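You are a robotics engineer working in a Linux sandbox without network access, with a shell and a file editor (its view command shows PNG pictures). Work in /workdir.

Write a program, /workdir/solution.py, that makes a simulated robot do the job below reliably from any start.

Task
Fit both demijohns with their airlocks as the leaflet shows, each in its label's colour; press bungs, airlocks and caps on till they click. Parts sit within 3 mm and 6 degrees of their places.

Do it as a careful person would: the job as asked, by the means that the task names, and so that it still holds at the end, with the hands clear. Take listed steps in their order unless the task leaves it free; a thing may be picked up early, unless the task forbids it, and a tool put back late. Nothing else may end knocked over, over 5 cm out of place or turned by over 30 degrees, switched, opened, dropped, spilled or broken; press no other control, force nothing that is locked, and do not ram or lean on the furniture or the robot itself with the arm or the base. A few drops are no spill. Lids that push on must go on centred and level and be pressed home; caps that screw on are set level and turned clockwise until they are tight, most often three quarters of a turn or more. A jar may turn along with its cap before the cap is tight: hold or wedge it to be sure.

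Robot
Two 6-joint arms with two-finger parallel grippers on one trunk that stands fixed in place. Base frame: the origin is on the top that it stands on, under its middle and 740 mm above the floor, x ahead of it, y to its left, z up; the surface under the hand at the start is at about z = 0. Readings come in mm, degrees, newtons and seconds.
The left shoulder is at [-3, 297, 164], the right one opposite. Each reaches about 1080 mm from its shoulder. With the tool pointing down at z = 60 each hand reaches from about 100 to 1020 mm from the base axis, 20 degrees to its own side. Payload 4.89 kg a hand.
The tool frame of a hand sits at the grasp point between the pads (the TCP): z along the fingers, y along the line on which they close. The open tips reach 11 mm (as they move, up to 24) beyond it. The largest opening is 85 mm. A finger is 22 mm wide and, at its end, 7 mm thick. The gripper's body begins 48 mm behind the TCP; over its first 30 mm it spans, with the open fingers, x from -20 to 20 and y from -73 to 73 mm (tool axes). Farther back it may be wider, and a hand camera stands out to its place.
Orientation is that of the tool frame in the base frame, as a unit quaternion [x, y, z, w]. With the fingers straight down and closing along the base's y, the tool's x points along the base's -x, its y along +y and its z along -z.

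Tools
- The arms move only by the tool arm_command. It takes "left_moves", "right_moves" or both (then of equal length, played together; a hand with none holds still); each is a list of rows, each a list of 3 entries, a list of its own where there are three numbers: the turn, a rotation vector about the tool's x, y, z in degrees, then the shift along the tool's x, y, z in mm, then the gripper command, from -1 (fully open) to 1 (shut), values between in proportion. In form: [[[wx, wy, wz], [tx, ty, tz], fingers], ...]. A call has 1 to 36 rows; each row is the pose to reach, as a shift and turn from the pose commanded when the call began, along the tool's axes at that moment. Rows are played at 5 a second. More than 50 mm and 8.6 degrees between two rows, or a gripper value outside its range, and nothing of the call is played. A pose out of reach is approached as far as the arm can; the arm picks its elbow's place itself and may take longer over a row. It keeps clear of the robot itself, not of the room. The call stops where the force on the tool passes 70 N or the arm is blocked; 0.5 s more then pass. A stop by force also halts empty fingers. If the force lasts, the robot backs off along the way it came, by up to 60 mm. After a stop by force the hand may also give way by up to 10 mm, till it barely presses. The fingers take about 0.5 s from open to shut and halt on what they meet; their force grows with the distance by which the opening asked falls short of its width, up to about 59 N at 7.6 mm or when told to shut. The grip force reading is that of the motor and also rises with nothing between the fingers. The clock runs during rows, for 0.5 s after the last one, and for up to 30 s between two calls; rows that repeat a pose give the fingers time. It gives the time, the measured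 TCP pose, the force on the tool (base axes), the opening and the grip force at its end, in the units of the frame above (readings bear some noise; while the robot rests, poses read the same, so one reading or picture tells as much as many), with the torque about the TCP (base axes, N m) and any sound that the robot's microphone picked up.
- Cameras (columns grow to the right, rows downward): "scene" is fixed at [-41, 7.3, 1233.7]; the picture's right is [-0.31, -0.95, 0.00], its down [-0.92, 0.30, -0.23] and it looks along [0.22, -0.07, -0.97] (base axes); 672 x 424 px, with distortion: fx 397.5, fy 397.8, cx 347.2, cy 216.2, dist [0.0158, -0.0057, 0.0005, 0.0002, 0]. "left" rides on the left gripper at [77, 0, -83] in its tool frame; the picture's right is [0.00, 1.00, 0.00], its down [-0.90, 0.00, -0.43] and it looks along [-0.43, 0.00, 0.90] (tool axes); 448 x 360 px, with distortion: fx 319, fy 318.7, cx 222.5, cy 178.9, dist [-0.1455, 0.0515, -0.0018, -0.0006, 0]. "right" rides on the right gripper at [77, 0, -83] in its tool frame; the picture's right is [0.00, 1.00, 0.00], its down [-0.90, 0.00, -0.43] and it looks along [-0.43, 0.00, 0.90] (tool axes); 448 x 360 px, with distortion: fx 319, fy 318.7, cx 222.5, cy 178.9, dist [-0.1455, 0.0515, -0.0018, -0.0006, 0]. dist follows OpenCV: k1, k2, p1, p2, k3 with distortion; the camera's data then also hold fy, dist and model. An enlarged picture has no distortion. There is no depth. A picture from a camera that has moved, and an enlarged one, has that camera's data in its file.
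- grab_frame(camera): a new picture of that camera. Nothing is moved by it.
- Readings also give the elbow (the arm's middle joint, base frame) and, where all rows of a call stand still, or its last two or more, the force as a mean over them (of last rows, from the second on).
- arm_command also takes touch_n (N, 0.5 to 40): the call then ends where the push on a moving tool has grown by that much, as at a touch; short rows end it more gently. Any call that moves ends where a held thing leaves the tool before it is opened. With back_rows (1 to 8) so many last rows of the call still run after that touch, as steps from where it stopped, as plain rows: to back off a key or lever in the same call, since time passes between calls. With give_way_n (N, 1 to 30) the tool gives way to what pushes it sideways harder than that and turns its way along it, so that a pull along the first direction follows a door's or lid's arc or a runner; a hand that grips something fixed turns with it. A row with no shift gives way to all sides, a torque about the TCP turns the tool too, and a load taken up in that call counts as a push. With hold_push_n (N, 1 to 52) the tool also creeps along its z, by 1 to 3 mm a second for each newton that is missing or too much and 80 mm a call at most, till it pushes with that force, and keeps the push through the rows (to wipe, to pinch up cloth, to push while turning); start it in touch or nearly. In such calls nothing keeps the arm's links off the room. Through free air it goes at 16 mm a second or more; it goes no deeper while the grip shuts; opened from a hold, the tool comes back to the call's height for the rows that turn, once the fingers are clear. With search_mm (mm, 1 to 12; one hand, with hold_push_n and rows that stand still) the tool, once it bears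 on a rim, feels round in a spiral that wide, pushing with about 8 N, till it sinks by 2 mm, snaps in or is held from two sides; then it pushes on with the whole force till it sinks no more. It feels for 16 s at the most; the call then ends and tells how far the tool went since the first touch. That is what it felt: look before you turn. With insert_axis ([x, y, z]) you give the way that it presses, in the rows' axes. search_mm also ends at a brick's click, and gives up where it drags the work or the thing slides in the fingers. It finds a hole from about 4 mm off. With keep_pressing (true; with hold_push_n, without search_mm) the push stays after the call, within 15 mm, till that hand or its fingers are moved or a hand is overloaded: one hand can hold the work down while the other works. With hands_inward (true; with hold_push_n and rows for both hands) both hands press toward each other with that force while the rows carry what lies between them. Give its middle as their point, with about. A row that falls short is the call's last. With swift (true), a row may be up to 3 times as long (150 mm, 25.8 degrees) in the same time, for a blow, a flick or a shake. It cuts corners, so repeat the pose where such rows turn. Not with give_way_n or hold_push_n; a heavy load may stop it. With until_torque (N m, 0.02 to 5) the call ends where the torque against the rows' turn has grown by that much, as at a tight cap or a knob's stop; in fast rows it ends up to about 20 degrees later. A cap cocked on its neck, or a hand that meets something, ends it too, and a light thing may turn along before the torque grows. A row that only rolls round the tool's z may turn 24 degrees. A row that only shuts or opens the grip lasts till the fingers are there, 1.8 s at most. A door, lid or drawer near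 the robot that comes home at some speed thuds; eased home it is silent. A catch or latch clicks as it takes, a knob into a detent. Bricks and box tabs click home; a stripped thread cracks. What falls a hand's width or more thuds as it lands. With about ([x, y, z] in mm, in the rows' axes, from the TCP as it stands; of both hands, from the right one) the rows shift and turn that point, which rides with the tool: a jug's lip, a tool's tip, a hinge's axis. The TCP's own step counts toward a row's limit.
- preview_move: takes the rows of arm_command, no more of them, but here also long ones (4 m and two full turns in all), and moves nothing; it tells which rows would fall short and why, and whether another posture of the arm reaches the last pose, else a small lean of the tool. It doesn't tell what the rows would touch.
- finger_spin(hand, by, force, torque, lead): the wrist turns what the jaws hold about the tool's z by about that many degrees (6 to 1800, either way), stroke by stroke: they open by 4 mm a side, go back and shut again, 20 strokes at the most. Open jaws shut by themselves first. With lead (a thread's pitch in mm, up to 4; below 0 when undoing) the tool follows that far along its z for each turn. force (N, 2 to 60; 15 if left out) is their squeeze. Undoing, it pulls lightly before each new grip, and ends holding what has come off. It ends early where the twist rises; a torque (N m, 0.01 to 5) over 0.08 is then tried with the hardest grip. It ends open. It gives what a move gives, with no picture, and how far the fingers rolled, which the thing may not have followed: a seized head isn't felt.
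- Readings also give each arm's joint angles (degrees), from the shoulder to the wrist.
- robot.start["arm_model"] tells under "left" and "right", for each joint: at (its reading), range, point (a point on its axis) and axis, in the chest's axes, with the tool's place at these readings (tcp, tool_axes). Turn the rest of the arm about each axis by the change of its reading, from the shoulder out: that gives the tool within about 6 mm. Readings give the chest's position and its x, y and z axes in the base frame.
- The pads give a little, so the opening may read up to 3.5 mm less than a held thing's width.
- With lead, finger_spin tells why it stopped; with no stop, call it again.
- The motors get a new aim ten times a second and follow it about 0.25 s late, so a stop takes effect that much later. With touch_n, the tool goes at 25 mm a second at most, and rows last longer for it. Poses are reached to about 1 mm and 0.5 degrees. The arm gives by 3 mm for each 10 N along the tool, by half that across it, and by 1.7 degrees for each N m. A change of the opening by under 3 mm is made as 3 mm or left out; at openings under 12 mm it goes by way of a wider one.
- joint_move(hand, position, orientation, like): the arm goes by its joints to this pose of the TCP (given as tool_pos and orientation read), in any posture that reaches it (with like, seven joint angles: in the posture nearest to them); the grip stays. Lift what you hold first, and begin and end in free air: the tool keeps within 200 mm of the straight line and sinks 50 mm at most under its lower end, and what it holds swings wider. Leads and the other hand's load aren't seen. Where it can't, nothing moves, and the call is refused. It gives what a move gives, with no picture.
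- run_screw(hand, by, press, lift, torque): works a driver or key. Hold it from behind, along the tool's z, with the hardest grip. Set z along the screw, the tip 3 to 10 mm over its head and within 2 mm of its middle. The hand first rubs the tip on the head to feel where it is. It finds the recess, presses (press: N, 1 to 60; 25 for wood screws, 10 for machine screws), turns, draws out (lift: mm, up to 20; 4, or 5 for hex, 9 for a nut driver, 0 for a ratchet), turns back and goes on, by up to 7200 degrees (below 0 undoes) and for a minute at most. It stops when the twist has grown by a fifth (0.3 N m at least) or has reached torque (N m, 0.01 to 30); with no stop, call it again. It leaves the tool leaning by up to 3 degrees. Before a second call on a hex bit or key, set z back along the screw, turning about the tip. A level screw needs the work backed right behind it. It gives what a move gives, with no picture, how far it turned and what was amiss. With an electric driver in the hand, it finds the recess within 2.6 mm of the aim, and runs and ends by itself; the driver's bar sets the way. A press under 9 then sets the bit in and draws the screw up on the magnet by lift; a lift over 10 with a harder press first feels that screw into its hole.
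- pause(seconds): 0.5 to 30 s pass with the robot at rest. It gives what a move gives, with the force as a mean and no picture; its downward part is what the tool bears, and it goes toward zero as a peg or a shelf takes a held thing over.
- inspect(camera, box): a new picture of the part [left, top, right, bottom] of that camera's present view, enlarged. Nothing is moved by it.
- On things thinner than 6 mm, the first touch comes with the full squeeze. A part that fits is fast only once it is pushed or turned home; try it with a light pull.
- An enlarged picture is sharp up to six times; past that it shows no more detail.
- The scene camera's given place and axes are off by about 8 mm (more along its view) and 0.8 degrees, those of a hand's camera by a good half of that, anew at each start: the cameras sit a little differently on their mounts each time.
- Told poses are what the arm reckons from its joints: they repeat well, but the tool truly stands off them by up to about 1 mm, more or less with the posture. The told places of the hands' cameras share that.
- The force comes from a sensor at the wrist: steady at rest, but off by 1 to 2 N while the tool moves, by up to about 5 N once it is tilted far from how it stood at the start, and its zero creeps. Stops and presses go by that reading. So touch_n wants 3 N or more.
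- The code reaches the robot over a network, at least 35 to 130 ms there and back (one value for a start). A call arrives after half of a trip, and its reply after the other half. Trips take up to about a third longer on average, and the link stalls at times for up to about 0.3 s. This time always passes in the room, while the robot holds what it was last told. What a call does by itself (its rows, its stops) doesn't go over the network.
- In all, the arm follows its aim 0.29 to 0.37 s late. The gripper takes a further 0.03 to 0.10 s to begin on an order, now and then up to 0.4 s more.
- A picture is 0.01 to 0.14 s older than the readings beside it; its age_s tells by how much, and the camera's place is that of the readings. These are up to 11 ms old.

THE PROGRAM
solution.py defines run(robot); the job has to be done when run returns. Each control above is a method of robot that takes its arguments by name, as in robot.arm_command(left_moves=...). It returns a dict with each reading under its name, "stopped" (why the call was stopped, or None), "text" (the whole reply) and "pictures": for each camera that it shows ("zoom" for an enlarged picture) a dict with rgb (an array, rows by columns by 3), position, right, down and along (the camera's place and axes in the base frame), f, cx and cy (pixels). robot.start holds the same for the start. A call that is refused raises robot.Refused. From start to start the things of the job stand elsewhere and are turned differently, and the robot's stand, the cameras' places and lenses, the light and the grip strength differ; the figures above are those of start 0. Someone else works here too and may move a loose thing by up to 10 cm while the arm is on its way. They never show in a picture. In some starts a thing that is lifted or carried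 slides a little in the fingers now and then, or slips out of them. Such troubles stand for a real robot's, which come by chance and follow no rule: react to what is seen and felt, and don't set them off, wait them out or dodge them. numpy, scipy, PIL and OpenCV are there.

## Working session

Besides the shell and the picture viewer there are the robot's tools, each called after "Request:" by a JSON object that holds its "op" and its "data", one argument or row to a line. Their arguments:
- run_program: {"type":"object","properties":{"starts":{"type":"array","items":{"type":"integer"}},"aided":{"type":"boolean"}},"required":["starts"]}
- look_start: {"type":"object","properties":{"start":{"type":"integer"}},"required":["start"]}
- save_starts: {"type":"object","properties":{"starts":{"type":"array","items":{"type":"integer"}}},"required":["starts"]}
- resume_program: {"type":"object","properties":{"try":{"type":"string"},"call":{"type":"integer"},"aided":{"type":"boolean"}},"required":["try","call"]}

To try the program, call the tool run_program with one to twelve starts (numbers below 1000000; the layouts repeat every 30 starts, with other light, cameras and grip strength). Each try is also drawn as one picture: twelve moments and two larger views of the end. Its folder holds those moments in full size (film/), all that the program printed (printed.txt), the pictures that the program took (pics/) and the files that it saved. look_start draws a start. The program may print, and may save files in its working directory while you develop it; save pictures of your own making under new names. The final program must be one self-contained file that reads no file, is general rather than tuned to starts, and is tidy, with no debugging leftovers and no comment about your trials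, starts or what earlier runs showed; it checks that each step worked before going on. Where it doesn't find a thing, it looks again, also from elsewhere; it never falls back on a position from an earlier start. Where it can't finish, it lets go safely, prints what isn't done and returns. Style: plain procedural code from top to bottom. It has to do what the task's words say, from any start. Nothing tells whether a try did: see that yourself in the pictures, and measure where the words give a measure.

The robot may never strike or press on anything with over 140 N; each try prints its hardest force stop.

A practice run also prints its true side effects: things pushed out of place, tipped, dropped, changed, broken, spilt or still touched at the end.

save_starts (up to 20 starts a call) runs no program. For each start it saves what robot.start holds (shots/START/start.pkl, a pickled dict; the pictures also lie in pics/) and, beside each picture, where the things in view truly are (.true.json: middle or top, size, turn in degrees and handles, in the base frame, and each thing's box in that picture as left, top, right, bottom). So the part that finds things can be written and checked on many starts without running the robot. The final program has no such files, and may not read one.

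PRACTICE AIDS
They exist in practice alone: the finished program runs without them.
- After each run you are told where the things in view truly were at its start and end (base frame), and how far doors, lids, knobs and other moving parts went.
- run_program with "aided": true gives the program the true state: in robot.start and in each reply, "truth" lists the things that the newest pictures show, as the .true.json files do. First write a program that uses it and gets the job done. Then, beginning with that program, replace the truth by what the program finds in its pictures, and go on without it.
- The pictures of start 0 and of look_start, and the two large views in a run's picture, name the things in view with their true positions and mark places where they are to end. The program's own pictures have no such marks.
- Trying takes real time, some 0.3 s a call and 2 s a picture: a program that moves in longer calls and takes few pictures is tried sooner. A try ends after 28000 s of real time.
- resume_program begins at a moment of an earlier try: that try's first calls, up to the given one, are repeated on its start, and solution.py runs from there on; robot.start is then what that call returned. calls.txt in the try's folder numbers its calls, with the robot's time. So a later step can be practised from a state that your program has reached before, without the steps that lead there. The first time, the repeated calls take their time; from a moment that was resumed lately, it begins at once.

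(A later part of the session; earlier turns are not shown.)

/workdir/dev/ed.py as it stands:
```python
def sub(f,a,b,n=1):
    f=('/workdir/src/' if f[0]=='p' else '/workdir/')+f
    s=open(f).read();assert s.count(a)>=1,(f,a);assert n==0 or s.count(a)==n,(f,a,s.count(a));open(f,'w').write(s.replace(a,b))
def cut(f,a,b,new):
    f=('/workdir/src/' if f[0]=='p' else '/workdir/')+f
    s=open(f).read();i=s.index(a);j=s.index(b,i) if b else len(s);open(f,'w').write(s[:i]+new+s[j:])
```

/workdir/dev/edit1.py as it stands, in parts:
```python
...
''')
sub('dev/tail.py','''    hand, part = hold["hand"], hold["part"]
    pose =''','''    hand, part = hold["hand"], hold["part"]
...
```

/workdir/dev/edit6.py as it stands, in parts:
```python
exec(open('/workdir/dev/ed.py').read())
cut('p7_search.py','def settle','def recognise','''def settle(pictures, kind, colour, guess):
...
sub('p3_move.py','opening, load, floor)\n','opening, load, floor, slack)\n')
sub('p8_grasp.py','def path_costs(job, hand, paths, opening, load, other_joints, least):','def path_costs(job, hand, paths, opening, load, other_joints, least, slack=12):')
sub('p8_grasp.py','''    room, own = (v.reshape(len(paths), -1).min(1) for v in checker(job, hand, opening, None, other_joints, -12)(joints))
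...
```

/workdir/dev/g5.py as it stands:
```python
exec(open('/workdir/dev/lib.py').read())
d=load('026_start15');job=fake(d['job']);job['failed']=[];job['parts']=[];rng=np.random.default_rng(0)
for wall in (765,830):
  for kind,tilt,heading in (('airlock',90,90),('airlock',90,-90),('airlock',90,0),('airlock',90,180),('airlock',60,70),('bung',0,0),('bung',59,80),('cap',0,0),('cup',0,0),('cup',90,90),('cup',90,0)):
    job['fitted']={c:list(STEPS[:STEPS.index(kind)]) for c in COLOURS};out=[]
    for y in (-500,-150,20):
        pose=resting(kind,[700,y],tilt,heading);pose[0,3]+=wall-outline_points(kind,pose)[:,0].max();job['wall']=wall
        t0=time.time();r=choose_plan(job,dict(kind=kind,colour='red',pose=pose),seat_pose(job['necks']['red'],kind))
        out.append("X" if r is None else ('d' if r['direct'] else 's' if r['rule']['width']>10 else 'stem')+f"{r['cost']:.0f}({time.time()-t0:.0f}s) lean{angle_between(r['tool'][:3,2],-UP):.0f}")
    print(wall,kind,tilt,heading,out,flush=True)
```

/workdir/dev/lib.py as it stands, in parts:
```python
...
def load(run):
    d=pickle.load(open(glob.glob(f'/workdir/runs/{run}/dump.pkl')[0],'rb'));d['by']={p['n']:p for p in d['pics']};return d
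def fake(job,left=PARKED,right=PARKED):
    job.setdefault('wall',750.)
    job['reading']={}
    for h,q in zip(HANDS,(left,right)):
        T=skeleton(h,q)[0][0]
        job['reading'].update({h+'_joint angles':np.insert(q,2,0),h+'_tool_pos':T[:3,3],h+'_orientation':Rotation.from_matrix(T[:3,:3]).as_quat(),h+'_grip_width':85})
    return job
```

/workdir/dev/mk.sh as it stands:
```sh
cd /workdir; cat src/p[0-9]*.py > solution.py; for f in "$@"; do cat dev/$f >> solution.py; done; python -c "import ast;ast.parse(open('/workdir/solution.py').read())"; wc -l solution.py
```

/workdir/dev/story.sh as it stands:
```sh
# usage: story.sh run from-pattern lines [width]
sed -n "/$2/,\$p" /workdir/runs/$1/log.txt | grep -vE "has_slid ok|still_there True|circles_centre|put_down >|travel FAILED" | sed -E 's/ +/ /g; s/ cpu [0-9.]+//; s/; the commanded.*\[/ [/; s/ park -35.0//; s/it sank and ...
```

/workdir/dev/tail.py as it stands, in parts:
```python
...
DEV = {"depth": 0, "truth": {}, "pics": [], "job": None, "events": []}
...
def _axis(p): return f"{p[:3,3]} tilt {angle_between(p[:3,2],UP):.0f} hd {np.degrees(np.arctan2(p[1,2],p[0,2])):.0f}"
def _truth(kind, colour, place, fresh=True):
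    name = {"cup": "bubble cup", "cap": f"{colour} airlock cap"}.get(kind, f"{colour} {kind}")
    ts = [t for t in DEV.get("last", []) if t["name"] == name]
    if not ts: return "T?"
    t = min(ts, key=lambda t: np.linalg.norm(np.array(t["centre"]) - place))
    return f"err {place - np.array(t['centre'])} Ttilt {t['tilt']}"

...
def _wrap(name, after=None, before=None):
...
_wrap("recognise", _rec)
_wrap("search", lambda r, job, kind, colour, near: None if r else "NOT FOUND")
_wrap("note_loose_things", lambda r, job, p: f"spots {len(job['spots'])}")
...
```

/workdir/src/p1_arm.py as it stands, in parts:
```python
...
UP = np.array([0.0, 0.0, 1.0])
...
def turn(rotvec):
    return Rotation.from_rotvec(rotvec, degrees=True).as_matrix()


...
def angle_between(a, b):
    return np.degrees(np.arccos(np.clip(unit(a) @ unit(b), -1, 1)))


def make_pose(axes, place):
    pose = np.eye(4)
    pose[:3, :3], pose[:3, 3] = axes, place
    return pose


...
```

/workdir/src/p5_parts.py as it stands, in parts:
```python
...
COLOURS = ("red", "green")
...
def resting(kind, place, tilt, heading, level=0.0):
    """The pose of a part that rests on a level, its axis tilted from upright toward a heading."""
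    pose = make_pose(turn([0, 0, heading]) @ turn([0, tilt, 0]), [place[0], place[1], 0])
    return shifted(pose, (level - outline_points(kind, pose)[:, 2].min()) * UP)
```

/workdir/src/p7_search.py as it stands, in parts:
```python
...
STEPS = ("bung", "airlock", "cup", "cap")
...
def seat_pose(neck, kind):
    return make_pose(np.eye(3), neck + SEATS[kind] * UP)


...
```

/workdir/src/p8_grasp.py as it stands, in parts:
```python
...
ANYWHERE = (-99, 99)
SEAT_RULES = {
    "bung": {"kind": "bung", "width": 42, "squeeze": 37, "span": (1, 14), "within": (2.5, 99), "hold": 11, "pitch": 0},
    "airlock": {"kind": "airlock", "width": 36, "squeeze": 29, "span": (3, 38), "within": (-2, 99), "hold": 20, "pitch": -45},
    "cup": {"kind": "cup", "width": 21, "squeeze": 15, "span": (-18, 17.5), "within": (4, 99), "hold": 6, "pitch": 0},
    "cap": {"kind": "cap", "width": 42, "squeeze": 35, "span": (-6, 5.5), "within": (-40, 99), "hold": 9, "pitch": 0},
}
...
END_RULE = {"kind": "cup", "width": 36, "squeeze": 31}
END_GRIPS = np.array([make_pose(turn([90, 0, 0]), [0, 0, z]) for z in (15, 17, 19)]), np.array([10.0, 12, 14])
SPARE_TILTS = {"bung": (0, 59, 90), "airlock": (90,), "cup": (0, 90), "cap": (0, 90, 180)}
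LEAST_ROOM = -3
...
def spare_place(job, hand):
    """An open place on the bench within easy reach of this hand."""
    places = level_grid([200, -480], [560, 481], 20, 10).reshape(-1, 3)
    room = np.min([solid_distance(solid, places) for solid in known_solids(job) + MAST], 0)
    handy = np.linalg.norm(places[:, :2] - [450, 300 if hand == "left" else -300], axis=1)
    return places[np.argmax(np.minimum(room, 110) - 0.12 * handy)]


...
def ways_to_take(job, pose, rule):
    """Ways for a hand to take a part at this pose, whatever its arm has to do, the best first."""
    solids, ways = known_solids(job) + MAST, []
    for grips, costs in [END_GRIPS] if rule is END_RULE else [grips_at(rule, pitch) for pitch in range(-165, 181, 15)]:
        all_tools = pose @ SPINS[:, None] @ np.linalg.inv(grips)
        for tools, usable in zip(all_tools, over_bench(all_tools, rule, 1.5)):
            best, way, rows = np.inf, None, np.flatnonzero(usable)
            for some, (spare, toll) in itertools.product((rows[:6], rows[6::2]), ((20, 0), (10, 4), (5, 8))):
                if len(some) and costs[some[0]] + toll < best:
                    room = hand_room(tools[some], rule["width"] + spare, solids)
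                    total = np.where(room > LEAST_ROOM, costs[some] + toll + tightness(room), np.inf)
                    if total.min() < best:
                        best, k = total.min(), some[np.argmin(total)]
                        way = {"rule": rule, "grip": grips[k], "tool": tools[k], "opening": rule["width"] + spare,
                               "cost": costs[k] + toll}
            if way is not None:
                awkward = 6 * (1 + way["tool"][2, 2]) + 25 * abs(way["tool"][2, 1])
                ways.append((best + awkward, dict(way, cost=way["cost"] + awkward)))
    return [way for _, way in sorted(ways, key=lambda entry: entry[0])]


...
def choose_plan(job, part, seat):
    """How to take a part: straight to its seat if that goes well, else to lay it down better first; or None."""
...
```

```bash
cd /workdir && python - <<'E'
exec(open('/workdir/dev/ed.py').read())
cut('p8_grasp.py','END_GRIPS =','SPARE_TILTS','''END_GRIPS = [(np.array([make_pose(turn([side, 0, 0]), [0, 0, z]) for z in (15, 17, 19, 21)]), np.array([10, 12, 14, 18]))
             for side in (90, -90)]
''')
sub('p8_grasp.py','[END_GRIPS] if rule','END_GRIPS if rule')
E
python dev/g5.py | grep "cup 90"; cat > dev/g7.py <<'E'
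exec(open('/workdir/dev/lib.py').read())
d=load('025_start4');job=fake(d['job']);job['failed']=[];job['parts']=[]
print([ (s['pose'][:3,3],s['half']) for s in job['tall'][10:]])
job['fitted']={c:list(STEPS[:2]) for c in COLOURS}
for xy in ((546,-211),(500,2),(450,-211)):
  for hd in (0,7,50):
    pose=resting('cup',xy,180,hd);rule=dict(SEAT_RULES['cup'],within=ANYWHERE)
    W=ways_to_take(job,pose,rule);r=choose_plan(job,dict(kind='cup',colour=None,pose=pose),seat_pose(job['necks']['red'],'cup'))
    print(xy,hd,len(W),r and (r['cost'],r['hand'],r['grip'][:3,3],angle_between(r['tool'][:3,2],-UP)),spare_place(job,'left'),spare_place(job,'right'))
E
python dev/g7.py
```

```text
765 cup 90 90 ['s50(2s) lean30', 's50(2s) lean30', 's51(2s) lean30']
765 cup 90 0 ['s19(1s) lean30', 's19(2s) lean30', 's19(2s) lean30']
830 cup 90 90 ['s50(2s) lean30', 's50(2s) lean30', 's51(2s) lean30']
830 cup 90 0 ['s19(1s) lean30', 's19(1s) lean30', 's19(2s) lean30']
[(array([556. , 308. , 132.5]), array([218.  ,  10.  , 156.93])), (array([652. , 308. , 132.5]), array([218.  ,  10.  , 143.43])), (array([318.,  30.,  40.]), array([22., 30., 40.]))]
(546, -211) 0 196 None [360. 440.  10.] [ 480. -320.   10.]
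(546, -211) 7 192 None [360. 440.  10.] [ 480. -320.   10.]
(546, -211) 50 192 None [360. 440.  10.] [ 480. -320.   10.]
(500, 2) 0 150 None [360. 440.  10.] [ 480. -320.   10.]
(500, 2) 7 152 None [360. 440.  10.] [ 480. -320.   10.]
(500, 2) 50 152 None [360. 440.  10.] [ 480. -320.   10.]
(450, -211) 0 200 (np.float64(26.98053004139011), 'right', array([-19.5,   0. ,  29. ]), np.float64(59.99999999999999)) [360. 440.  10.] [ 480. -320.   10.]
(450, -211) 7 201 (np.float64(30.041845810735566), 'right', array([-19.5,   0. ,  29. ]), np.float64(59.99999999999999)) [360. 440.  10.] [ 480. -320.   10.]
(450, -211) 50 201 (np.float64(29.06721620860351), 'right', array([-19.5,   0. ,  29. ]), np.float64(59.99999999999999)) [360. 440.  10.] [ 480. -320.   10.]
```

```bash
cd /workdir && python - <<'E'
exec(open('/workdir/dev/ed.py').read())
sub('p8_grasp.py','SPARE_TILTS = {"bung": (0, 59, 90), "airlock": (90,), "cup": (0, 90), "cap": (0, 90, 180)}','SPARE_TILTS = {"bung": (0, 59, 90, 180), "airlock": (90, 120), "cup": (0, 90, 125), "cap": (0, 90, 180)}')
sub('dev/tail.py','_wrap("search",','''_wrap("find_mouth", lambda r, job, part, p: f"{_axis(part['pose'])} {_truth(part['kind'], part['colour'], part['pose'][:3,3])} votes {np.round(DEV.pop('votes', []), 2).tolist()}")
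_wrap("mouth_vote", lambda r, p, kind, pose: (DEV.setdefault("votes", []).append(r), p.update(fit=(kind, None, pose)), None)[2])
_wrap("search",''')
E
python dev/g7.py | cut -c1-130 | tail -9; sh dev/mk.sh tail.py stress.py
```

```text
(546, -211) 0 196 (np.float64(31.785683906774818), 'right', array([-3. ,  0. , 27.5]), np.float64(14.99999999999997)) [360. 440.  
(546, -211) 7 192 (np.float64(31.741399417238583), 'right', array([-3. ,  0. , 27.5]), np.float64(14.999999999999996)) [360. 440. 
(546, -211) 50 192 (np.float64(31.753941265970013), 'right', array([-3. ,  0. , 27.5]), np.float64(14.99999999999997)) [360. 440. 
(500, 2) 0 150 (np.float64(31.713042327981857), 'left', array([ 0. ,  0. , 36.5]), np.float64(0.0)) [360. 440.  10.] [ 480. -320. 
(500, 2) 7 152 (np.float64(31.713530881346426), 'left', array([ 0. ,  0. , 36.5]), np.float64(0.0)) [360. 440.  10.] [ 480. -320. 
(500, 2) 50 152 (np.float64(31.713352514962768), 'left', array([ 0. ,  0. , 36.5]), np.float64(0.0)) [360. 440.  10.] [ 480. -320.
(450, -211) 0 200 (np.float64(26.98053004139011), 'right', array([-19.5,   0. ,  29. ]), np.float64(59.99999999999999)) [360. 440.
(450, -211) 7 201 (np.float64(30.041845810735566), 'right', array([-19.5,   0. ,  29. ]), np.float64(59.99999999999999)) [360. 440
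(450, -211) 50 201 (np.float64(29.06721620860351), 'right', array([-19.5,   0. ,  29. ]), np.float64(59.99999999999999)) [360. 440
1891 solution.py
```

Request:
{"op": "run_program", "data": {
  "starts": [21,23,24,25,26,27,28,29],
  "aided": true
}}

```text
start 21: the program ran to its end; ended at 827 s after 353 calls; force stops 0; side effects: none; picture: runs/028_start21/film.png
truly, at the start (base frame, mm): bubble cup middle [243.0, 496.0, 18.0], turned 1.0 degrees; red bung middle [377.0, 316.0, 15.0], turned -34.0 degrees; red airlock middle [446.0, 76.0, 18.0], turned 110.0 degrees; red airlock cap middle [443.0, -18.0, 6.0], turned 94.0 degrees; green bung middle [349.0, 464.0, 15.0], turned -37.0 degrees; green airlock middle [204.0, -334.0, 18.0], turned -120.0 degrees; green airlock cap middle [145.0, 28.0, 6.0], turned -176.0 degrees; airlock leaflet middle [604.0, 416.0, 133.0], turned -81.0 degrees; airlock block middle [260.0, -180.0, 14.0], turned -90.0 degrees; bung block middle [260.0, 340.0, 10.0], turned -90.0 degrees
truly, at the end (base frame, mm): bubble cup middle [271.0, -5.0, 241.0], turned 76.0 degrees; bubble cup middle [269.0, 166.0, 241.0], turned 15.0 degrees; red bung middle [270.0, 165.0, 197.0], turned -53.0 degrees; red airlock middle [270.0, 165.0, 229.0], turned -107.0 degrees; red airlock cap middle [270.0, 165.0, 266.0], turned 100.0 degrees; green bung middle [270.0, -5.0, 197.0], turned 69.0 degrees; green airlock middle [270.0, -5.0, 229.0], turned -34.0 degrees; green airlock cap middle [270.0, -5.0, 266.0], turned 173.0 degrees; airlock leaflet middle [604.0, 416.0, 133.0], turned -81.0 degrees
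Both demijohns are fitted.
calls 353 pics 116 cpu 53 clock 827.2

start 23: the program ran to its end; ended at 947 s after 380 calls; force stops 0; side effects: none; picture: runs/028_start23/film.png
truly, at the start (base frame, mm): bubble cup middle [359.0, 209.0, 18.0], turned -41.0 degrees; bubble cup middle [363.0, 156.0, 18.0], turned 30.0 degrees; red bung middle [366.0, 399.0, 15.0], turned -121.0 degrees; red airlock middle [331.0, -339.0, 18.0], turned 119.0 degrees; red airlock cap middle [1.0, -193.0, 6.0], turned -18.0 degrees; green airlock middle [138.0, 29.0, 18.0], turned 58.0 degrees; green airlock cap middle [233.0, -376.0, 6.0], turned -107.0 degrees; airlock leaflet middle [516.0, 352.0, 133.0], turned -91.0 degrees; bung block middle [260.0, 290.0, 10.0], turned -90.0 degrees
truly, at the end (base frame, mm): bubble cup middle [271.0, -55.0, 241.0], turned 168.0 degrees; bubble cup middle [270.0, 115.0, 241.0], turned 15.0 degrees; red bung middle [270.0, 115.0, 197.0], turned -124.0 degrees; red airlock middle [270.0, 115.0, 229.0], turned -121.0 degrees; red airlock cap middle [270.0, 115.0, 266.0], turned -156.0 degrees; green bung middle [270.0, -55.0, 197.0], turned -146.0 degrees; green airlock middle [270.0, -55.0, 229.0], turned 116.0 degrees; green airlock cap middle [270.0, -55.0, 266.0], turned 105.0 degrees; airlock leaflet middle [516.0, 352.0, 133.0], turned -91.0 degrees
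Both demijohns are fitted.
calls 380 pics 130 cpu 80 clock 947.3

start 24: the program ran to its end; ended at 1111 s after 484 calls; force stops 0; side effects: none; picture: runs/028_start24/film.png
truly, at the start (base frame, mm): bubble cup middle [215.0, 160.0, 18.0], turned -64.0 degrees; bubble cup middle [308.0, 449.0, 18.0], turned 38.0 degrees; red bung middle [474.0, 302.0, 15.0], turned 163.0 degrees; red airlock middle [165.0, -307.0, 18.0], turned -20.0 degrees; red airlock cap middle [404.0, -428.0, 6.0], turned -18.0 degrees; green bung middle [233.0, 395.0, 15.0], turned 92.0 degrees; green airlock middle [286.0, -171.0, 18.0], turned 175.0 degrees; airlock block middle [310.0, -230.0, 14.0], turned -90.0 degrees
truly, at the end (base frame, mm): bubble cup middle [320.0, -54.0, 241.0], turned -107.0 degrees; bubble cup middle [321.0, 116.0, 241.0], turned -25.0 degrees; red bung middle [320.0, 115.0, 197.0], turned -119.0 degrees; red airlock middle [320.0, 115.0, 229.0], turned 49.0 degrees; red airlock cap middle [320.0, 115.0, 266.0], turned 6.0 degrees; green bung middle [320.0, -55.0, 197.0], turned -151.0 degrees; green airlock middle [320.0, -55.0, 229.0], turned 163.0 degrees; green airlock cap middle [320.0, -55.0, 266.0], turned 110.0 degrees; airlock leaflet middle [643.0, 405.0, 133.0], turned -86.0 degrees
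Both demijohns are fitted.
calls 484 pics 170 cpu 85 clock 1111.1

start 25: the program ran to its end; ended at 787 s after 324 calls; force stops 0; side effects: none; picture: runs/028_start25/film.png
truly, at the start (base frame, mm): bubble cup middle [467.0, 140.0, 18.0], turned -95.0 degrees; bubble cup middle [434.0, 322.0, 18.0], turned -8.0 degrees; red bung middle [173.0, 181.0, 15.0], turned -160.0 degrees; red airlock middle [518.0, -55.0, 18.0], turned -100.0 degrees; red airlock cap middle [141.0, -185.0, 6.0], turned 136.0 degrees; green bung middle [175.0, 264.0, 15.0], turned -59.0 degrees; green airlock middle [424.0, -122.0, 18.0], turned -90.0 degrees; green airlock cap middle [460.0, -276.0, 6.0], turned -48.0 degrees; airlock leaflet middle [673.0, 317.0, 133.0], turned -88.0 degrees; bung block middle [310.0, 290.0, 10.0], turned -90.0 degrees; airlock block middle [310.0, -230.0, 14.0], turned -90.0 degrees
truly, at the end (base frame, mm): bubble cup middle [320.0, -55.0, 241.0], turned 1.0 degrees; bubble cup middle [320.0, 115.0, 241.0], turned -9.0 degrees; red bung middle [320.0, 115.0, 197.0], turned -163.0 degrees; red airlock middle [320.0, 115.0, 229.0], turned -77.0 degrees; red airlock cap middle [320.0, 115.0, 266.0], turned 28.0 degrees; green bung middle [320.0, -55.0, 197.0], turned 119.0 degrees; green airlock middle [320.0, -55.0, 229.0], turned 16.0 degrees; green airlock cap middle [320.0, -55.0, 266.0], turned -16.0 degrees
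Both demijohns are fitted.
calls 324 pics 102 cpu 46 clock 787.0

start 26: the program ran to its end; ended at 830 s after 365 calls; force stops 0; side effects: none; picture: runs/028_start26/film.png
truly, at the start (base frame, mm): bubble cup middle [313.0, 360.0, 18.0], turned -34.0 degrees; bubble cup middle [421.0, 165.0, 18.0], turned -28.0 degrees; red bung middle [422.0, 476.0, 15.0], turned 63.0 degrees; red airlock middle [493.0, -74.0, 18.0], turned 152.0 degrees; red airlock cap middle [113.0, -221.0, 6.0], turned -66.0 degrees; green bung middle [423.0, 251.0, 15.0], turned -114.0 degrees; green airlock middle [114.0, 10.0, 18.0], turned -113.0 degrees; green airlock cap middle [162.0, -357.0, 6.0], turned -125.0 degrees; airlock leaflet middle [625.0, 417.0, 133.0], turned -105.0 degrees
truly, at the end (base frame, mm): bubble cup middle [321.0, 114.0, 241.0], turned -99.0 degrees; bubble cup middle [320.0, -55.0, 241.0], turned -112.0 degrees; red bung middle [320.0, 115.0, 197.0], turned 6.0 degrees; red airlock middle [320.0, 115.0, 229.0], turned -31.0 degrees; red airlock cap middle [320.0, 115.0, 266.0], turned 65.0 degrees; green bung middle [320.0, -55.0, 197.0], turned -151.0 degrees; green airlock middle [320.0, -55.0, 229.0], turned -152.0 degrees; green airlock cap middle [320.0, -55.0, 266.0], turned 167.0 degrees; airlock leaflet middle [625.0, 417.0, 133.0], turned -105.0 degrees
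Both demijohns are fitted.
calls 365 pics 118 cpu 59 clock 830.1

start 27: the program ran to its end; ended at 1268 s after 540 calls; force stops 0; side effects: none; picture: runs/028_start27/film.png
truly, at the start (base frame, mm): bubble cup middle [448.0, 366.0, 18.0], turned -15.0 degrees; bubble cup middle [447.0, 124.0, 18.0], turned -67.0 degrees; red bung middle [221.0, 122.0, 15.0], turned 108.0 degrees; red airlock middle [436.0, -226.0, 18.0], turned -131.0 degrees; red airlock cap middle [301.0, -393.0, 6.0], turned 170.0 degrees; green bung middle [469.0, 26.0, 15.0], turned -89.0 degrees; green airlock middle [157.0, -54.0, 18.0], turned -5.0 degrees; green airlock cap middle [60.0, -191.0, 6.0], turned 116.0 degrees; airlock leaflet middle [600.0, 289.0, 133.0], turned -92.0 degrees; airlock block middle [310.0, -230.0, 14.0], turned -90.0 degrees; bung block middle [310.0, 290.0, 10.0], turned -90.0 degrees
truly, at the end (base frame, mm): bubble cup middle [320.0, -55.0, 241.0], turned -90.0 degrees; bubble cup middle [320.0, 115.0, 241.0], turned -100.0 degrees; red bung middle [320.0, 115.0, 197.0], turned 17.0 degrees; red airlock middle [320.0, 115.0, 229.0], turned -120.0 degrees; red airlock cap middle [320.0, 115.0, 266.0], turned 126.0 degrees; green bung middle [320.0, -55.0, 197.0], turned -111.0 degrees; green airlock middle [320.0, -55.0, 229.0], turned -38.0 degrees; green airlock cap middle [320.0, -55.0, 266.0], turned 28.0 degrees
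Both demijohns are fitted.
calls 540 pics 189 cpu 83 clock 1267.5

start 28: the program ran to its end; ended at 852 s after 353 calls; force stops 0; side effects: none; picture: runs/028_start28/film.png
truly, at the start (base frame, mm): bubble cup middle [320.0, 223.0, 18.0], turned 114.0 degrees; bubble cup middle [486.0, 362.0, 18.0], turned 102.0 degrees; red bung middle [286.0, 409.0, 15.0], turned 135.0 degrees; red airlock middle [444.0, 22.0, 18.0], turned -103.0 degrees; red airlock cap middle [168.0, -311.0, 6.0], turned 161.0 degrees; green bung middle [421.0, 265.0, 15.0], turned -98.0 degrees; green airlock middle [204.0, 111.0, 18.0], turned 109.0 degrees; green airlock cap middle [379.0, -334.0, 6.0], turned -79.0 degrees; airlock leaflet middle [653.0, 311.0, 133.0], turned -79.0 degrees; airlock block middle [310.0, -230.0, 14.0], turned -90.0 degrees; bung block middle [310.0, 290.0, 10.0], turned -90.0 degrees
truly, at the end (base frame, mm): bubble cup middle [321.0, 115.0, 241.0], turned 139.0 degrees; bubble cup middle [321.0, -55.0, 241.0], turned -1.0 degrees; red bung middle [320.0, 115.0, 197.0], turned -66.0 degrees; red airlock middle [320.0, 115.0, 229.0], turned -29.0 degrees; red airlock cap middle [320.0, 115.0, 266.0], turned 115.0 degrees; green bung middle [320.0, -55.0, 197.0], turned -142.0 degrees; green airlock middle [320.0, -55.0, 229.0], turned 33.0 degrees; green airlock cap middle [320.0, -55.0, 266.0], turned -30.0 degrees
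Both demijohns are fitted.
calls 353 pics 118 cpu 65 clock 852.2

start 29: the program ran to its end; ended at 613 s after 272 calls; force stops 0; side effects: none; picture: runs/028_start29/film.png
truly, at the start (base frame, mm): bubble cup middle [459.0, 43.0, 18.0], turned 69.0 degrees; red bung middle [325.0, 372.0, 15.0], turned 23.0 degrees; red airlock middle [63.0, -192.0, 18.0], turned 102.0 degrees; red airlock cap middle [87.0, -88.0, 6.0], turned -80.0 degrees; green bung middle [115.0, 39.0, 15.0], turned -2.0 degrees; green airlock middle [465.0, -357.0, 18.0], turned 180.0 degrees; green airlock cap middle [392.0, -454.0, 6.0], turned -43.0 degrees; airlock leaflet middle [603.0, 287.0, 133.0], turned -90.0 degrees; airlock block middle [260.0, -280.0, 14.0], turned -90.0 degrees
truly, at the end (base frame, mm): bubble cup middle [270.0, 65.0, 241.0], turned 55.0 degrees; bubble cup middle [271.0, -105.0, 241.0], turned -128.0 degrees; red bung middle [270.0, 65.0, 197.0], turned 6.0 degrees; red airlock middle [270.0, 65.0, 229.0], turned -40.0 degrees; red airlock cap middle [270.0, 65.0, 266.0], turned -141.0 degrees; green bung middle [270.0, -105.0, 197.0], turned -21.0 degrees; green airlock middle [270.0, -105.0, 229.0], turned 13.0 degrees; green airlock cap middle [270.0, -105.0, 266.0], turned 7.0 degrees
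Both demijohns are fitted.
calls 272 pics 84 cpu 45 clock 612.6
```

```bash
cd /workdir && for s in 21 23 24 25 26 27 28 29; do echo "== $s"; awk '/fit > red bung/{f=1} f' runs/028_start$s/log.txt | grep -E "FORCED|recognise|find_mouth|NONE|STILL|SLID|put_down done|still_there False|note_loose|SHORT|FAR|FAILED|blocked" | sed -E 's/ +/ /g; s/ cpu [0-9.]+//; s/ err \[[^]]*\]//; s/^\[[ 0-9.]*\] //; s/ hd -?[0-9]+//; s/ m \[[^]]*\]//; s/find_mouth \[[^]]*\]/ mouth/; s/recognise (None|red|green)/rec/; s/travel FAILED (left|right).*/TF/; s/note_loose.*/SURVEY/; s/FORCED //; s/ w [0-9.]+$//; s/ #[0-9]+//; s/\.[0-9]([] ])/\1/g; s/follow SHORT.*/short/; s/pick_up NONE/pN/; s/still_there False.*/moved/' | uniq | tr '\n' '|' | cut -c1-1500; echo; done
```

```text
== 21
short|pN|rec bung [376 314 15] tilt 0 Ttilt 0|look_at NONE [269 -4 20. ]|SURVEY|rec bung [ 557 -149 17] tilt 59 Ttilt 61|DROP cup lift 8 10 [116 236 161]|short|pN|SURVEY|rec cup [103 205 10] tilt 90 Ttilt 90|TF| mouth tilt 90 Ttilt 90 votes [-0.14, -0.0, -0.21, -0.09]|moved|pN|rec cap [442 -32 6. ] tilt 0 Ttilt 0| mouth tilt 0 Ttilt 0 votes [0.23, 0.24]|

== 23
moved|pN|rec cap [387 462 15] tilt 23 Ttilt 0| mouth tilt 23 Ttilt 0 votes [0.0, 0]|recognise NONE at [398 748 18. ] red (2 pics)|SURVEY|rec cap [ 1 -193 6. ] tilt 0 Ttilt 0| mouth tilt 0 Ttilt 0 votes [0.21, 0.21]|!! FAR 107 ["an: row 11 (row 11: the arm would meet the robot's body; short by 5 mm and 1 degrees)"]|rec cap [383 459 19] tilt 25 Ttilt 0| mouth tilt 155 Ttilt 0 votes [0.0, -0.37]|TF|rec cap [ 0 -192 6. ] tilt 0 Ttilt 0| mouth tilt 0 Ttilt 0 votes [0.18, 0.25]|rec cap [383 459 19] tilt 23 Ttilt 0| mouth tilt 157 Ttilt 0 votes [0.0, -0.34]|TF|rec cap [ 0 -192 6. ] tilt 0 Ttilt 0| mouth tilt 0 Ttilt 0 votes [0.18, 0.24]|SURVEY|rec cap [383 460 18]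 tilt 22 Ttilt 0| mouth tilt 158 Ttilt 0 votes [0.0, -0.26]|TF|rec cap [ 0 -192 6. ] tilt 0 Ttilt 0| mouth tilt 0 Ttilt 0 votes [0.21, 0.22]|TF|rec bung [384. 457 15] tilt 0 Ttilt 61|pN|rec bung [386 465. 17] tilt 59 Ttilt 62|DROP cup lift 5 10 [359 209 139]|short|pN|rec cup [361 234 10] tilt 90 Ttilt 90| mouth tilt 90 Ttilt 90 votes [0.47, 0.13, 0.12, 0.34]|

== 24
DROP bung travel 4 10 [369 177 275]|TF|rec bung [393 230 17] tilt 59 Ttilt 61|DROP bung travel 26 34 [359 27 287]|TF|rec bung [526 16 17] tilt 59 Ttilt 61|has_slid SLID gain 0.16 [10 0. 39] pitch -25 w 36 tilt 85 Ttilt 84|DROP airlock travel 22 25 [316 110 344]|look_at NONE [320 117 20. ]|SURVEY|rec airlock [701 151 18] tilt 90 Ttilt 90|put_down done|rec airlock [ 480 -318 18] tilt 90 Ttilt 90|short|pN|rec airlock [ 285 -170 16] tilt 89 Ttilt 90|short|moved|pN|rec airlock [ 282 -166 18] tilt 90 Ttilt 90|short|pN|rec airlock [ 281 -166 17] tilt 89 Ttilt 90|DROP cup travel 5 14 [250 65 308]|TF|SURVEY|rec cup [153 189 10] tilt 90 Ttilt 90| mouth tilt 90 Ttilt 90 votes [0.22, 0.0, 0.06, 0]|DROP cup lift 7 10 [150. 192 141]|short|pN|rec cup [111 247 10] tilt 90 Ttilt 90| mouth tilt 90 Ttilt 90 votes [-0.03, -0.0, -0.09, -0.03]|DROP cap travel 6 20 [ 481. -225 243]|TF|rec cap [ 481 -133 6. ] tilt 0 Ttilt 0| mouth tilt 0 Ttilt 0 votes [0.21, 0.23]|DROP cap lift 7 10 [144 -7 139]|short|pN|rec cap [149 8 21. ] tilt 90 Ttilt 90| mouth tilt 90 Ttilt 90 votes [-0.41, -0.04, -0.31, -0.02]|

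== 25
DROP cup travel 10 14 [332. 115 362]|TF|SURVEY|rec cup [535 180 10] tilt 90 Ttilt 90|look_at NONE [535 180 10]| mouth tilt 90 Ttilt 90 votes [-0.02, -0.12, -0.07]|DROP cup lift 8 10 [496 182 142]|short|pN|rec cup [509 176 10] tilt 90 Ttilt 90|look_at NONE [509 176 10]| mouth tilt 90 Ttilt 90 votes [0.0, 0.03, 0.12]|DROP cap travel 10 16 [380 -77 331]|TF|rec cap [426 -88 6. ] tilt 0 Ttilt 0| mouth tilt 0 Ttilt 0 votes [0.21, 0.22]|

== 26
DROP airlock lift 4 10 [130 50 105]|short|pN|rec airlock [112 14 19] tilt 89 Ttilt 90|put_down done|rec airlock [ 482 -325 19] tilt 91 Ttilt 90|DROP cup lift 6 10 [422 168 153]|short|pN|SURVEY|rec cup [428 136 10] tilt 90 Ttilt 90| mouth tilt 90 Ttilt 90 votes [-0.03, -0.01, 0.01, -0.03]|DROP cup travel 11 26 [499 25 285. ]|TF|rec cup [518 63 18. ] tilt 0 Ttilt 0| mouth tilt 0 Ttilt 0 votes [0.23, 0.24]|DROP cap lift 4 10 [ 114 -212 97]|short|pN|rec cap [ 114 -218 6. ] tilt 0 Ttilt 0| mouth tilt 0 Ttilt 0 votes [0.21, 0.18]|

== 27
DROP bung travel 10 11 [316. 116 299]|look_at NONE [319 114 20. ]|SURVEY|rec bung [87 90 17] tilt 59 Ttilt 61|DROP airlock travel 19 21 [299. -60 331]|has_slid SLID gain 1.63 [23 0. 10] pitch 6 w 36 tilt 51 Ttilt 10|set_on_seat STILL HELD|put_down done|rec airlock [ 462 -316 18] tilt 90 Ttilt 90|DROP cup travel 5 14 [464 93 302]|TF|moved|pN|rec cup [415 159 10] tilt 90 Ttilt 90| mouth tilt 90 Ttilt 90 votes [-0.0, 0.25, 0.04, 0.15]|SURVEY|rec cup [432 451. 18. ] tilt 0 Ttilt 0| mouth tilt 0 Ttilt 0 votes [0.25, 0.26]|DROP cup travel 10 18 [419 60 323]|TF|rec cup [404 159 10] tilt 90 Ttilt 90| mouth tilt 90 Ttilt 90 votes [0.39, 0.01, 0.04, 0.18]|short|pN|rec cup [405 159 10] tilt 90 Ttilt 90| mouth tilt 90 Ttilt 90 votes [0.19, 0.04, 0.04, 0.18]|short|pN|rec cup [405 159 10] tilt 90 Ttilt 90| mouth tilt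 90 Ttilt 90 votes [0.23, 0.02, 0.06, 0.29]|short|pN|rec cup [406. 158 10] tilt 90 Ttilt 90| mouth tilt 90 Ttilt 90 votes [-0.02, -0.08, -0.15, -0.07]|short|pN|rec cup [405 158 10] tilt 90 Ttilt 90| mouth tilt 90 Ttilt 90 votes [0.07, 0.17, 0.07, 0.14]|put_down done|rec cup [ 481. -318 10] tilt 90 Ttilt 90| mouth tilt 90 Ttilt 90 votes [0.12, 0.01, 0.08, 0.17]|DROP cap lift 5 10 [ 309 -398 111]|short|pN|rec cap [ 305 -395 6. ] tilt 0 Ttilt 0| mouth tilt 0 Ttilt 0 votes [0.23, 0.23]|DROP cap lift 9 10 [ 65 -178 139]|short|pN|rec cap [ 48 -161 6. ] tilt 0 Ttilt 0| mouth tilt 0 Ttilt 0 votes [0.22, 0]|

== 28
DROP bung travel 11 12 [320 115 299]|look_at NONE [320 115 20. ]|SURVEY|rec bung [ 250 -162 21. ] tilt 90 Ttilt 90|moved|pN|rec airlock [192 167 18] tilt 90 Ttilt 90|DROP cup travel 14 15 [321 119 369]|DROP cup lift 6 10 [486 362 153]|short|pN|rec cup [495 386 10] tilt 90 Ttilt 90| mouth tilt 90 Ttilt 90 votes [0.06, 0.12, 0.05, 0.16]|DROP cap lift 6 10 [ 186. -300 122]|short|pN|rec cap [ 179 -267. 6. ] tilt 0 Ttilt 180| mouth tilt 180 Ttilt 180 votes [-0.24, -0.07]|put_down done|rec cap [ 510 -280 21. ] tilt 90 Ttilt 90| mouth tilt 90 Ttilt 90 votes [0.08, 0.0, 0.01, 0.07]|

== 29
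DROP airlock travel 5 22 [151 -4 208]|TF|rec airlock [154 9 18] tilt 90 Ttilt 90|DROP cap lift 9 10 [ 87 -88 139]|short|pN|rec cap [ 85 -88 6. ] tilt 0 Ttilt 0| mouth tilt 0 Ttilt 0 votes [0.22, 0.23]|DROP cap travel 13 14 [ 269 -104 359]|
```

```bash
cd /workdir && f(){ sed -n "/$2/,\$p" runs/$1/log.txt | grep -vE "circles_centre|travel FAILED|find_mouth" | sed -E 's/ +/ /g; s/ cpu [0-9.]+//; s/ park -35.0//' | cut -c1-140 | head -$3; echo; }; f 028_start21 "fit > red bung" 8; f 028_start23 "fit > red bung" 6;  grep -n "bung \[38" -A7 runs/028_start23/log.txt | sed -E 's/ +/ /g; s/ cpu [0-9.]+//; s/ park -35.0//' | cut -c1-140 | head -12; echo; f 028_start24 "fit > green airlock" 26 | grep -v "still_there True"; grep -E -B4 "SHORT" runs/028_start27/log.txt | grep -E "choose_plan|SHORT" | sed -E 's/ +/ /g; s/ cpu [0-9.]+//; s/ park -35.0//' | cut -c1-140 | head -9
```

```text
[ 161.1] fit > red bung
[ 161.1] choose_plan right w42 cost 2.5 direct True grip [ 0. 0. 26.] pitch 0.0 open 62 lean 0 #60
[ 168.7] still_there True [376.9 315.3 15.1] tilt 0 hd 0 m 0.97/1533 err [-0.1 -0.7 0.1] Ttilt 0 #65
[ 174.5] still_there True [376.7 315.2 15.1] tilt 0 hd 0 m 0.95/1627 err [-0.3 -0.8 0.1] Ttilt 0 #67
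[ 176.9] has_slid ok gain 0.03 [ 1.3 -0. 26.6] pitch -0.2 w 39.2 tilt 0 err [ 0.2 -0.4 0.1] Ttilt 0 #69
[ 179.3] !! call 70 stopped in row 8 (right hand): the held thing left the tool; the commanded pose is now the measured one []
[ 179.3] follow SHORT [ -0.3 -0.4 -20.3] [-0.2, -0.4, 0.1] #70
[ 180.7] pick_up NONE #71

[ 145.1] fit > red bung
[ 145.1] choose_plan left w42 cost 3.3 direct True grip [ 0. 0. 26.] pitch 0.0 open 62 lean 0 #60
[ 162.2] still_there True [367.1 399.5 15.1] tilt 0 hd 0 m 0.98/1535 err [1.1 0.5 0.1] Ttilt 0 #66
[ 167.9] still_there False [367.1 399.5 15.1] tilt 0 hd 0 m -1.00/1617 err [-17.9 -65.5 -2.9] Ttilt 61 #68
[ 170.7] pick_up NONE #69
[ 184.2] recognise red cap [387.5 462.9 15.1] tilt 23 hd -70 m [82. 94.] err [386.5 655.9 9.1] Ttilt 0 #77

52:[ 421.5] recognise red bung [384. 457.8 15.1] tilt 0 hd 0 m [92. 87.] err [-1. -7.2 -2.9] Ttilt 61 #158
53-[ 421.5] choose_plan left w42 cost 3.2 direct True grip [ 0. 0. 26.] pitch 0.0 open 62 lean 0 #158
54-[ 434.9] still_there True [384.3 461.6 15.1] tilt 0 hd 0 m 0.83/1535 err [-0.7 -3.4 -2.9] Ttilt 61 #161
55-[ 440.6] still_there True [384.5 461.6 15.1] tilt 0 hd 0 m 0.80/1613 err [-0.5 -3.4 -2.9] Ttilt 61 #163
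56-[ 446.5] pick_up NONE #166
57:[ 460.3] recognise red bung [386.4 465. 17.5] tilt 59 hd -91 m [96. 94.] err [-0.6 1. 0.5] Ttilt 62 #174
58-[ 460.3] choose_plan left w42 cost 34.1 direct True grip [-15. 0. 21.5] pitch 75.0 open 62 lean 21 #174
59-[ 467.8] still_there True [386.1 465. 17.5] tilt 59 hd -95 m 0.95/1405 err [-0.9 1. 0.5] Ttilt 62 #176
60-[ 473.4] still_there True [385.9 464.3 17.5] tilt 59 hd -96 m 0.90/1667 err [-1.1 0.3 0.5] Ttilt 62 #178
61-[ 475.9] has_slid ok gain 0.07 [-14.8 -0. 22.3] pitch 74.6 w 39.6 tilt 59 err [-0.9 0.3 0.3] Ttilt 62 #180
62-[ 478.7] has_slid ok gain 0.01 [-14.8 -0. 22.3] pitch 74.6 w 39.6 tilt 59 err [-0. 0.1 0. ] Ttilt 62 #182
63-[ 482.3] has_slid ok gain 0.03 [-14.8 -0. 22.3] pitch 74.6 w 39.6 tilt 0 err [-0.2 0.1 0.8] Ttilt 4 #184

[ 522.7] fit > green airlock
[ 522.7] choose_plan right w10 cost 68.7 direct False grip [ 9. 0. 48.5] pitch 150.0 open 20 lean 61 #234
[ 537.8] follow SHORT [-0.9 -0.6 9.6] [2.4, 0.4, 1.4] #239
[ 540.5] pick_up NONE #241
[ 559.9] recognise green airlock [ 285.5 -170.5 16.5] tilt 89 hd 175 m [ 83. 100.] err [-0.5 0.5 -1.5] Ttilt 90 #249
[ 559.9] choose_plan right w10 cost 75.0 direct False grip [-19.5 0. 42.5] pitch -135.0 open 15 lean 52 #249
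[ 576.5] follow SHORT [0.5 0.5 5.2] [2.7, 0.0, 0.5] #252
[ 576.5] still_there False [ 280.6 -171.4 16.5] tilt 89 hd 176 m -0.37/472 err [-2.4 -4.4 -1.5] Ttilt 90 #253
[ 579.2] pick_up NONE #254
[ 595.2] recognise green airlock [ 282.4 -166.2 18.1] tilt 90 hd 165 m [82. 95.] err [-0.6 0.8 0.1] Ttilt 90 #262
[ 595.2] choose_plan right w36 cost 64.3 direct True grip [39. 0. 29.] pitch -75.0 open 46 lean 15 #262
[ 610.5] follow SHORT [0. 0.6 6.5] [0.3, 0.1, -0.6] #265
[ 613.3] pick_up NONE #267
[ 627.9] recognise green airlock [ 281.8 -166.1 17.6] tilt 89 hd 164 m [84. 94.] err [-1.2 0.9 -0.4] Ttilt 90 #275
[ 627.9] choose_plan left w36 cost 55.9 direct True grip [39. 0. 29.] pitch -75.0 open 41 lean 22 park 60.0 #275
[ 654.6] has_slid ok gain 0.02 [39.1 -0. 28.5] pitch -75.1 w 35.6 tilt 89 err [-0.6 0.1 -0.4] Ttilt 90 #283
[ 657.3] has_slid ok gain -0.00 [39.1 -0. 28.5] pitch -75.1 w 35.6 tilt 89 err [-0.9 -0.5 -0.2] Ttilt 90 #285
[ 664.2] has_slid ok gain -0.02 [39.1 -0. 28.5] pitch -75.1 w 35.6 tilt 0 err [-0.2 0.1 0.7] Ttilt 0 #287
[ 671.2] lower above 1.7 w 35.6 F [-3.0, 0.2, 3.3] #290

[ 839.2] choose_plan left w21 cost 63.4 direct True grip [21. 0. 21.5] pitch -90.0 open 41 lean 15 #350
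[ 848.5] follow SHORT [0.1 1.1 1.9] [-0.6, -0.1, 1.2] #353
[ 870.7] choose_plan left w21 cost 64.8 direct True grip [-21. 0. 21.5] pitch 90.0 open 41 lean 15 #367
[ 885.1] follow SHORT [-0.6 0.3 2.2] [-0.8, 0.0, 1.7] #370
[ 910.4] choose_plan right w21 cost 65.0 direct True grip [-21. 0. 21.5] pitch 90.0 open 41 lean 15 #384
[ 927.9] follow SHORT [-0.2 0.1 2.5] [0.0, 0.2, 1.4] #388
[ 956.1] choose_plan right w21 cost 65.4 direct True grip [21. 0. 21.5] pitch -90.0 open 41 lean 15 #402
[ 969.3] follow SHORT [-0.6 0.6 2.2] [0.3, 1.6, 0.7] #405
[1120.4] follow SHORT [ -3.7 2.4 -28.2] [0.0, 1.1, -1.5] #471
```

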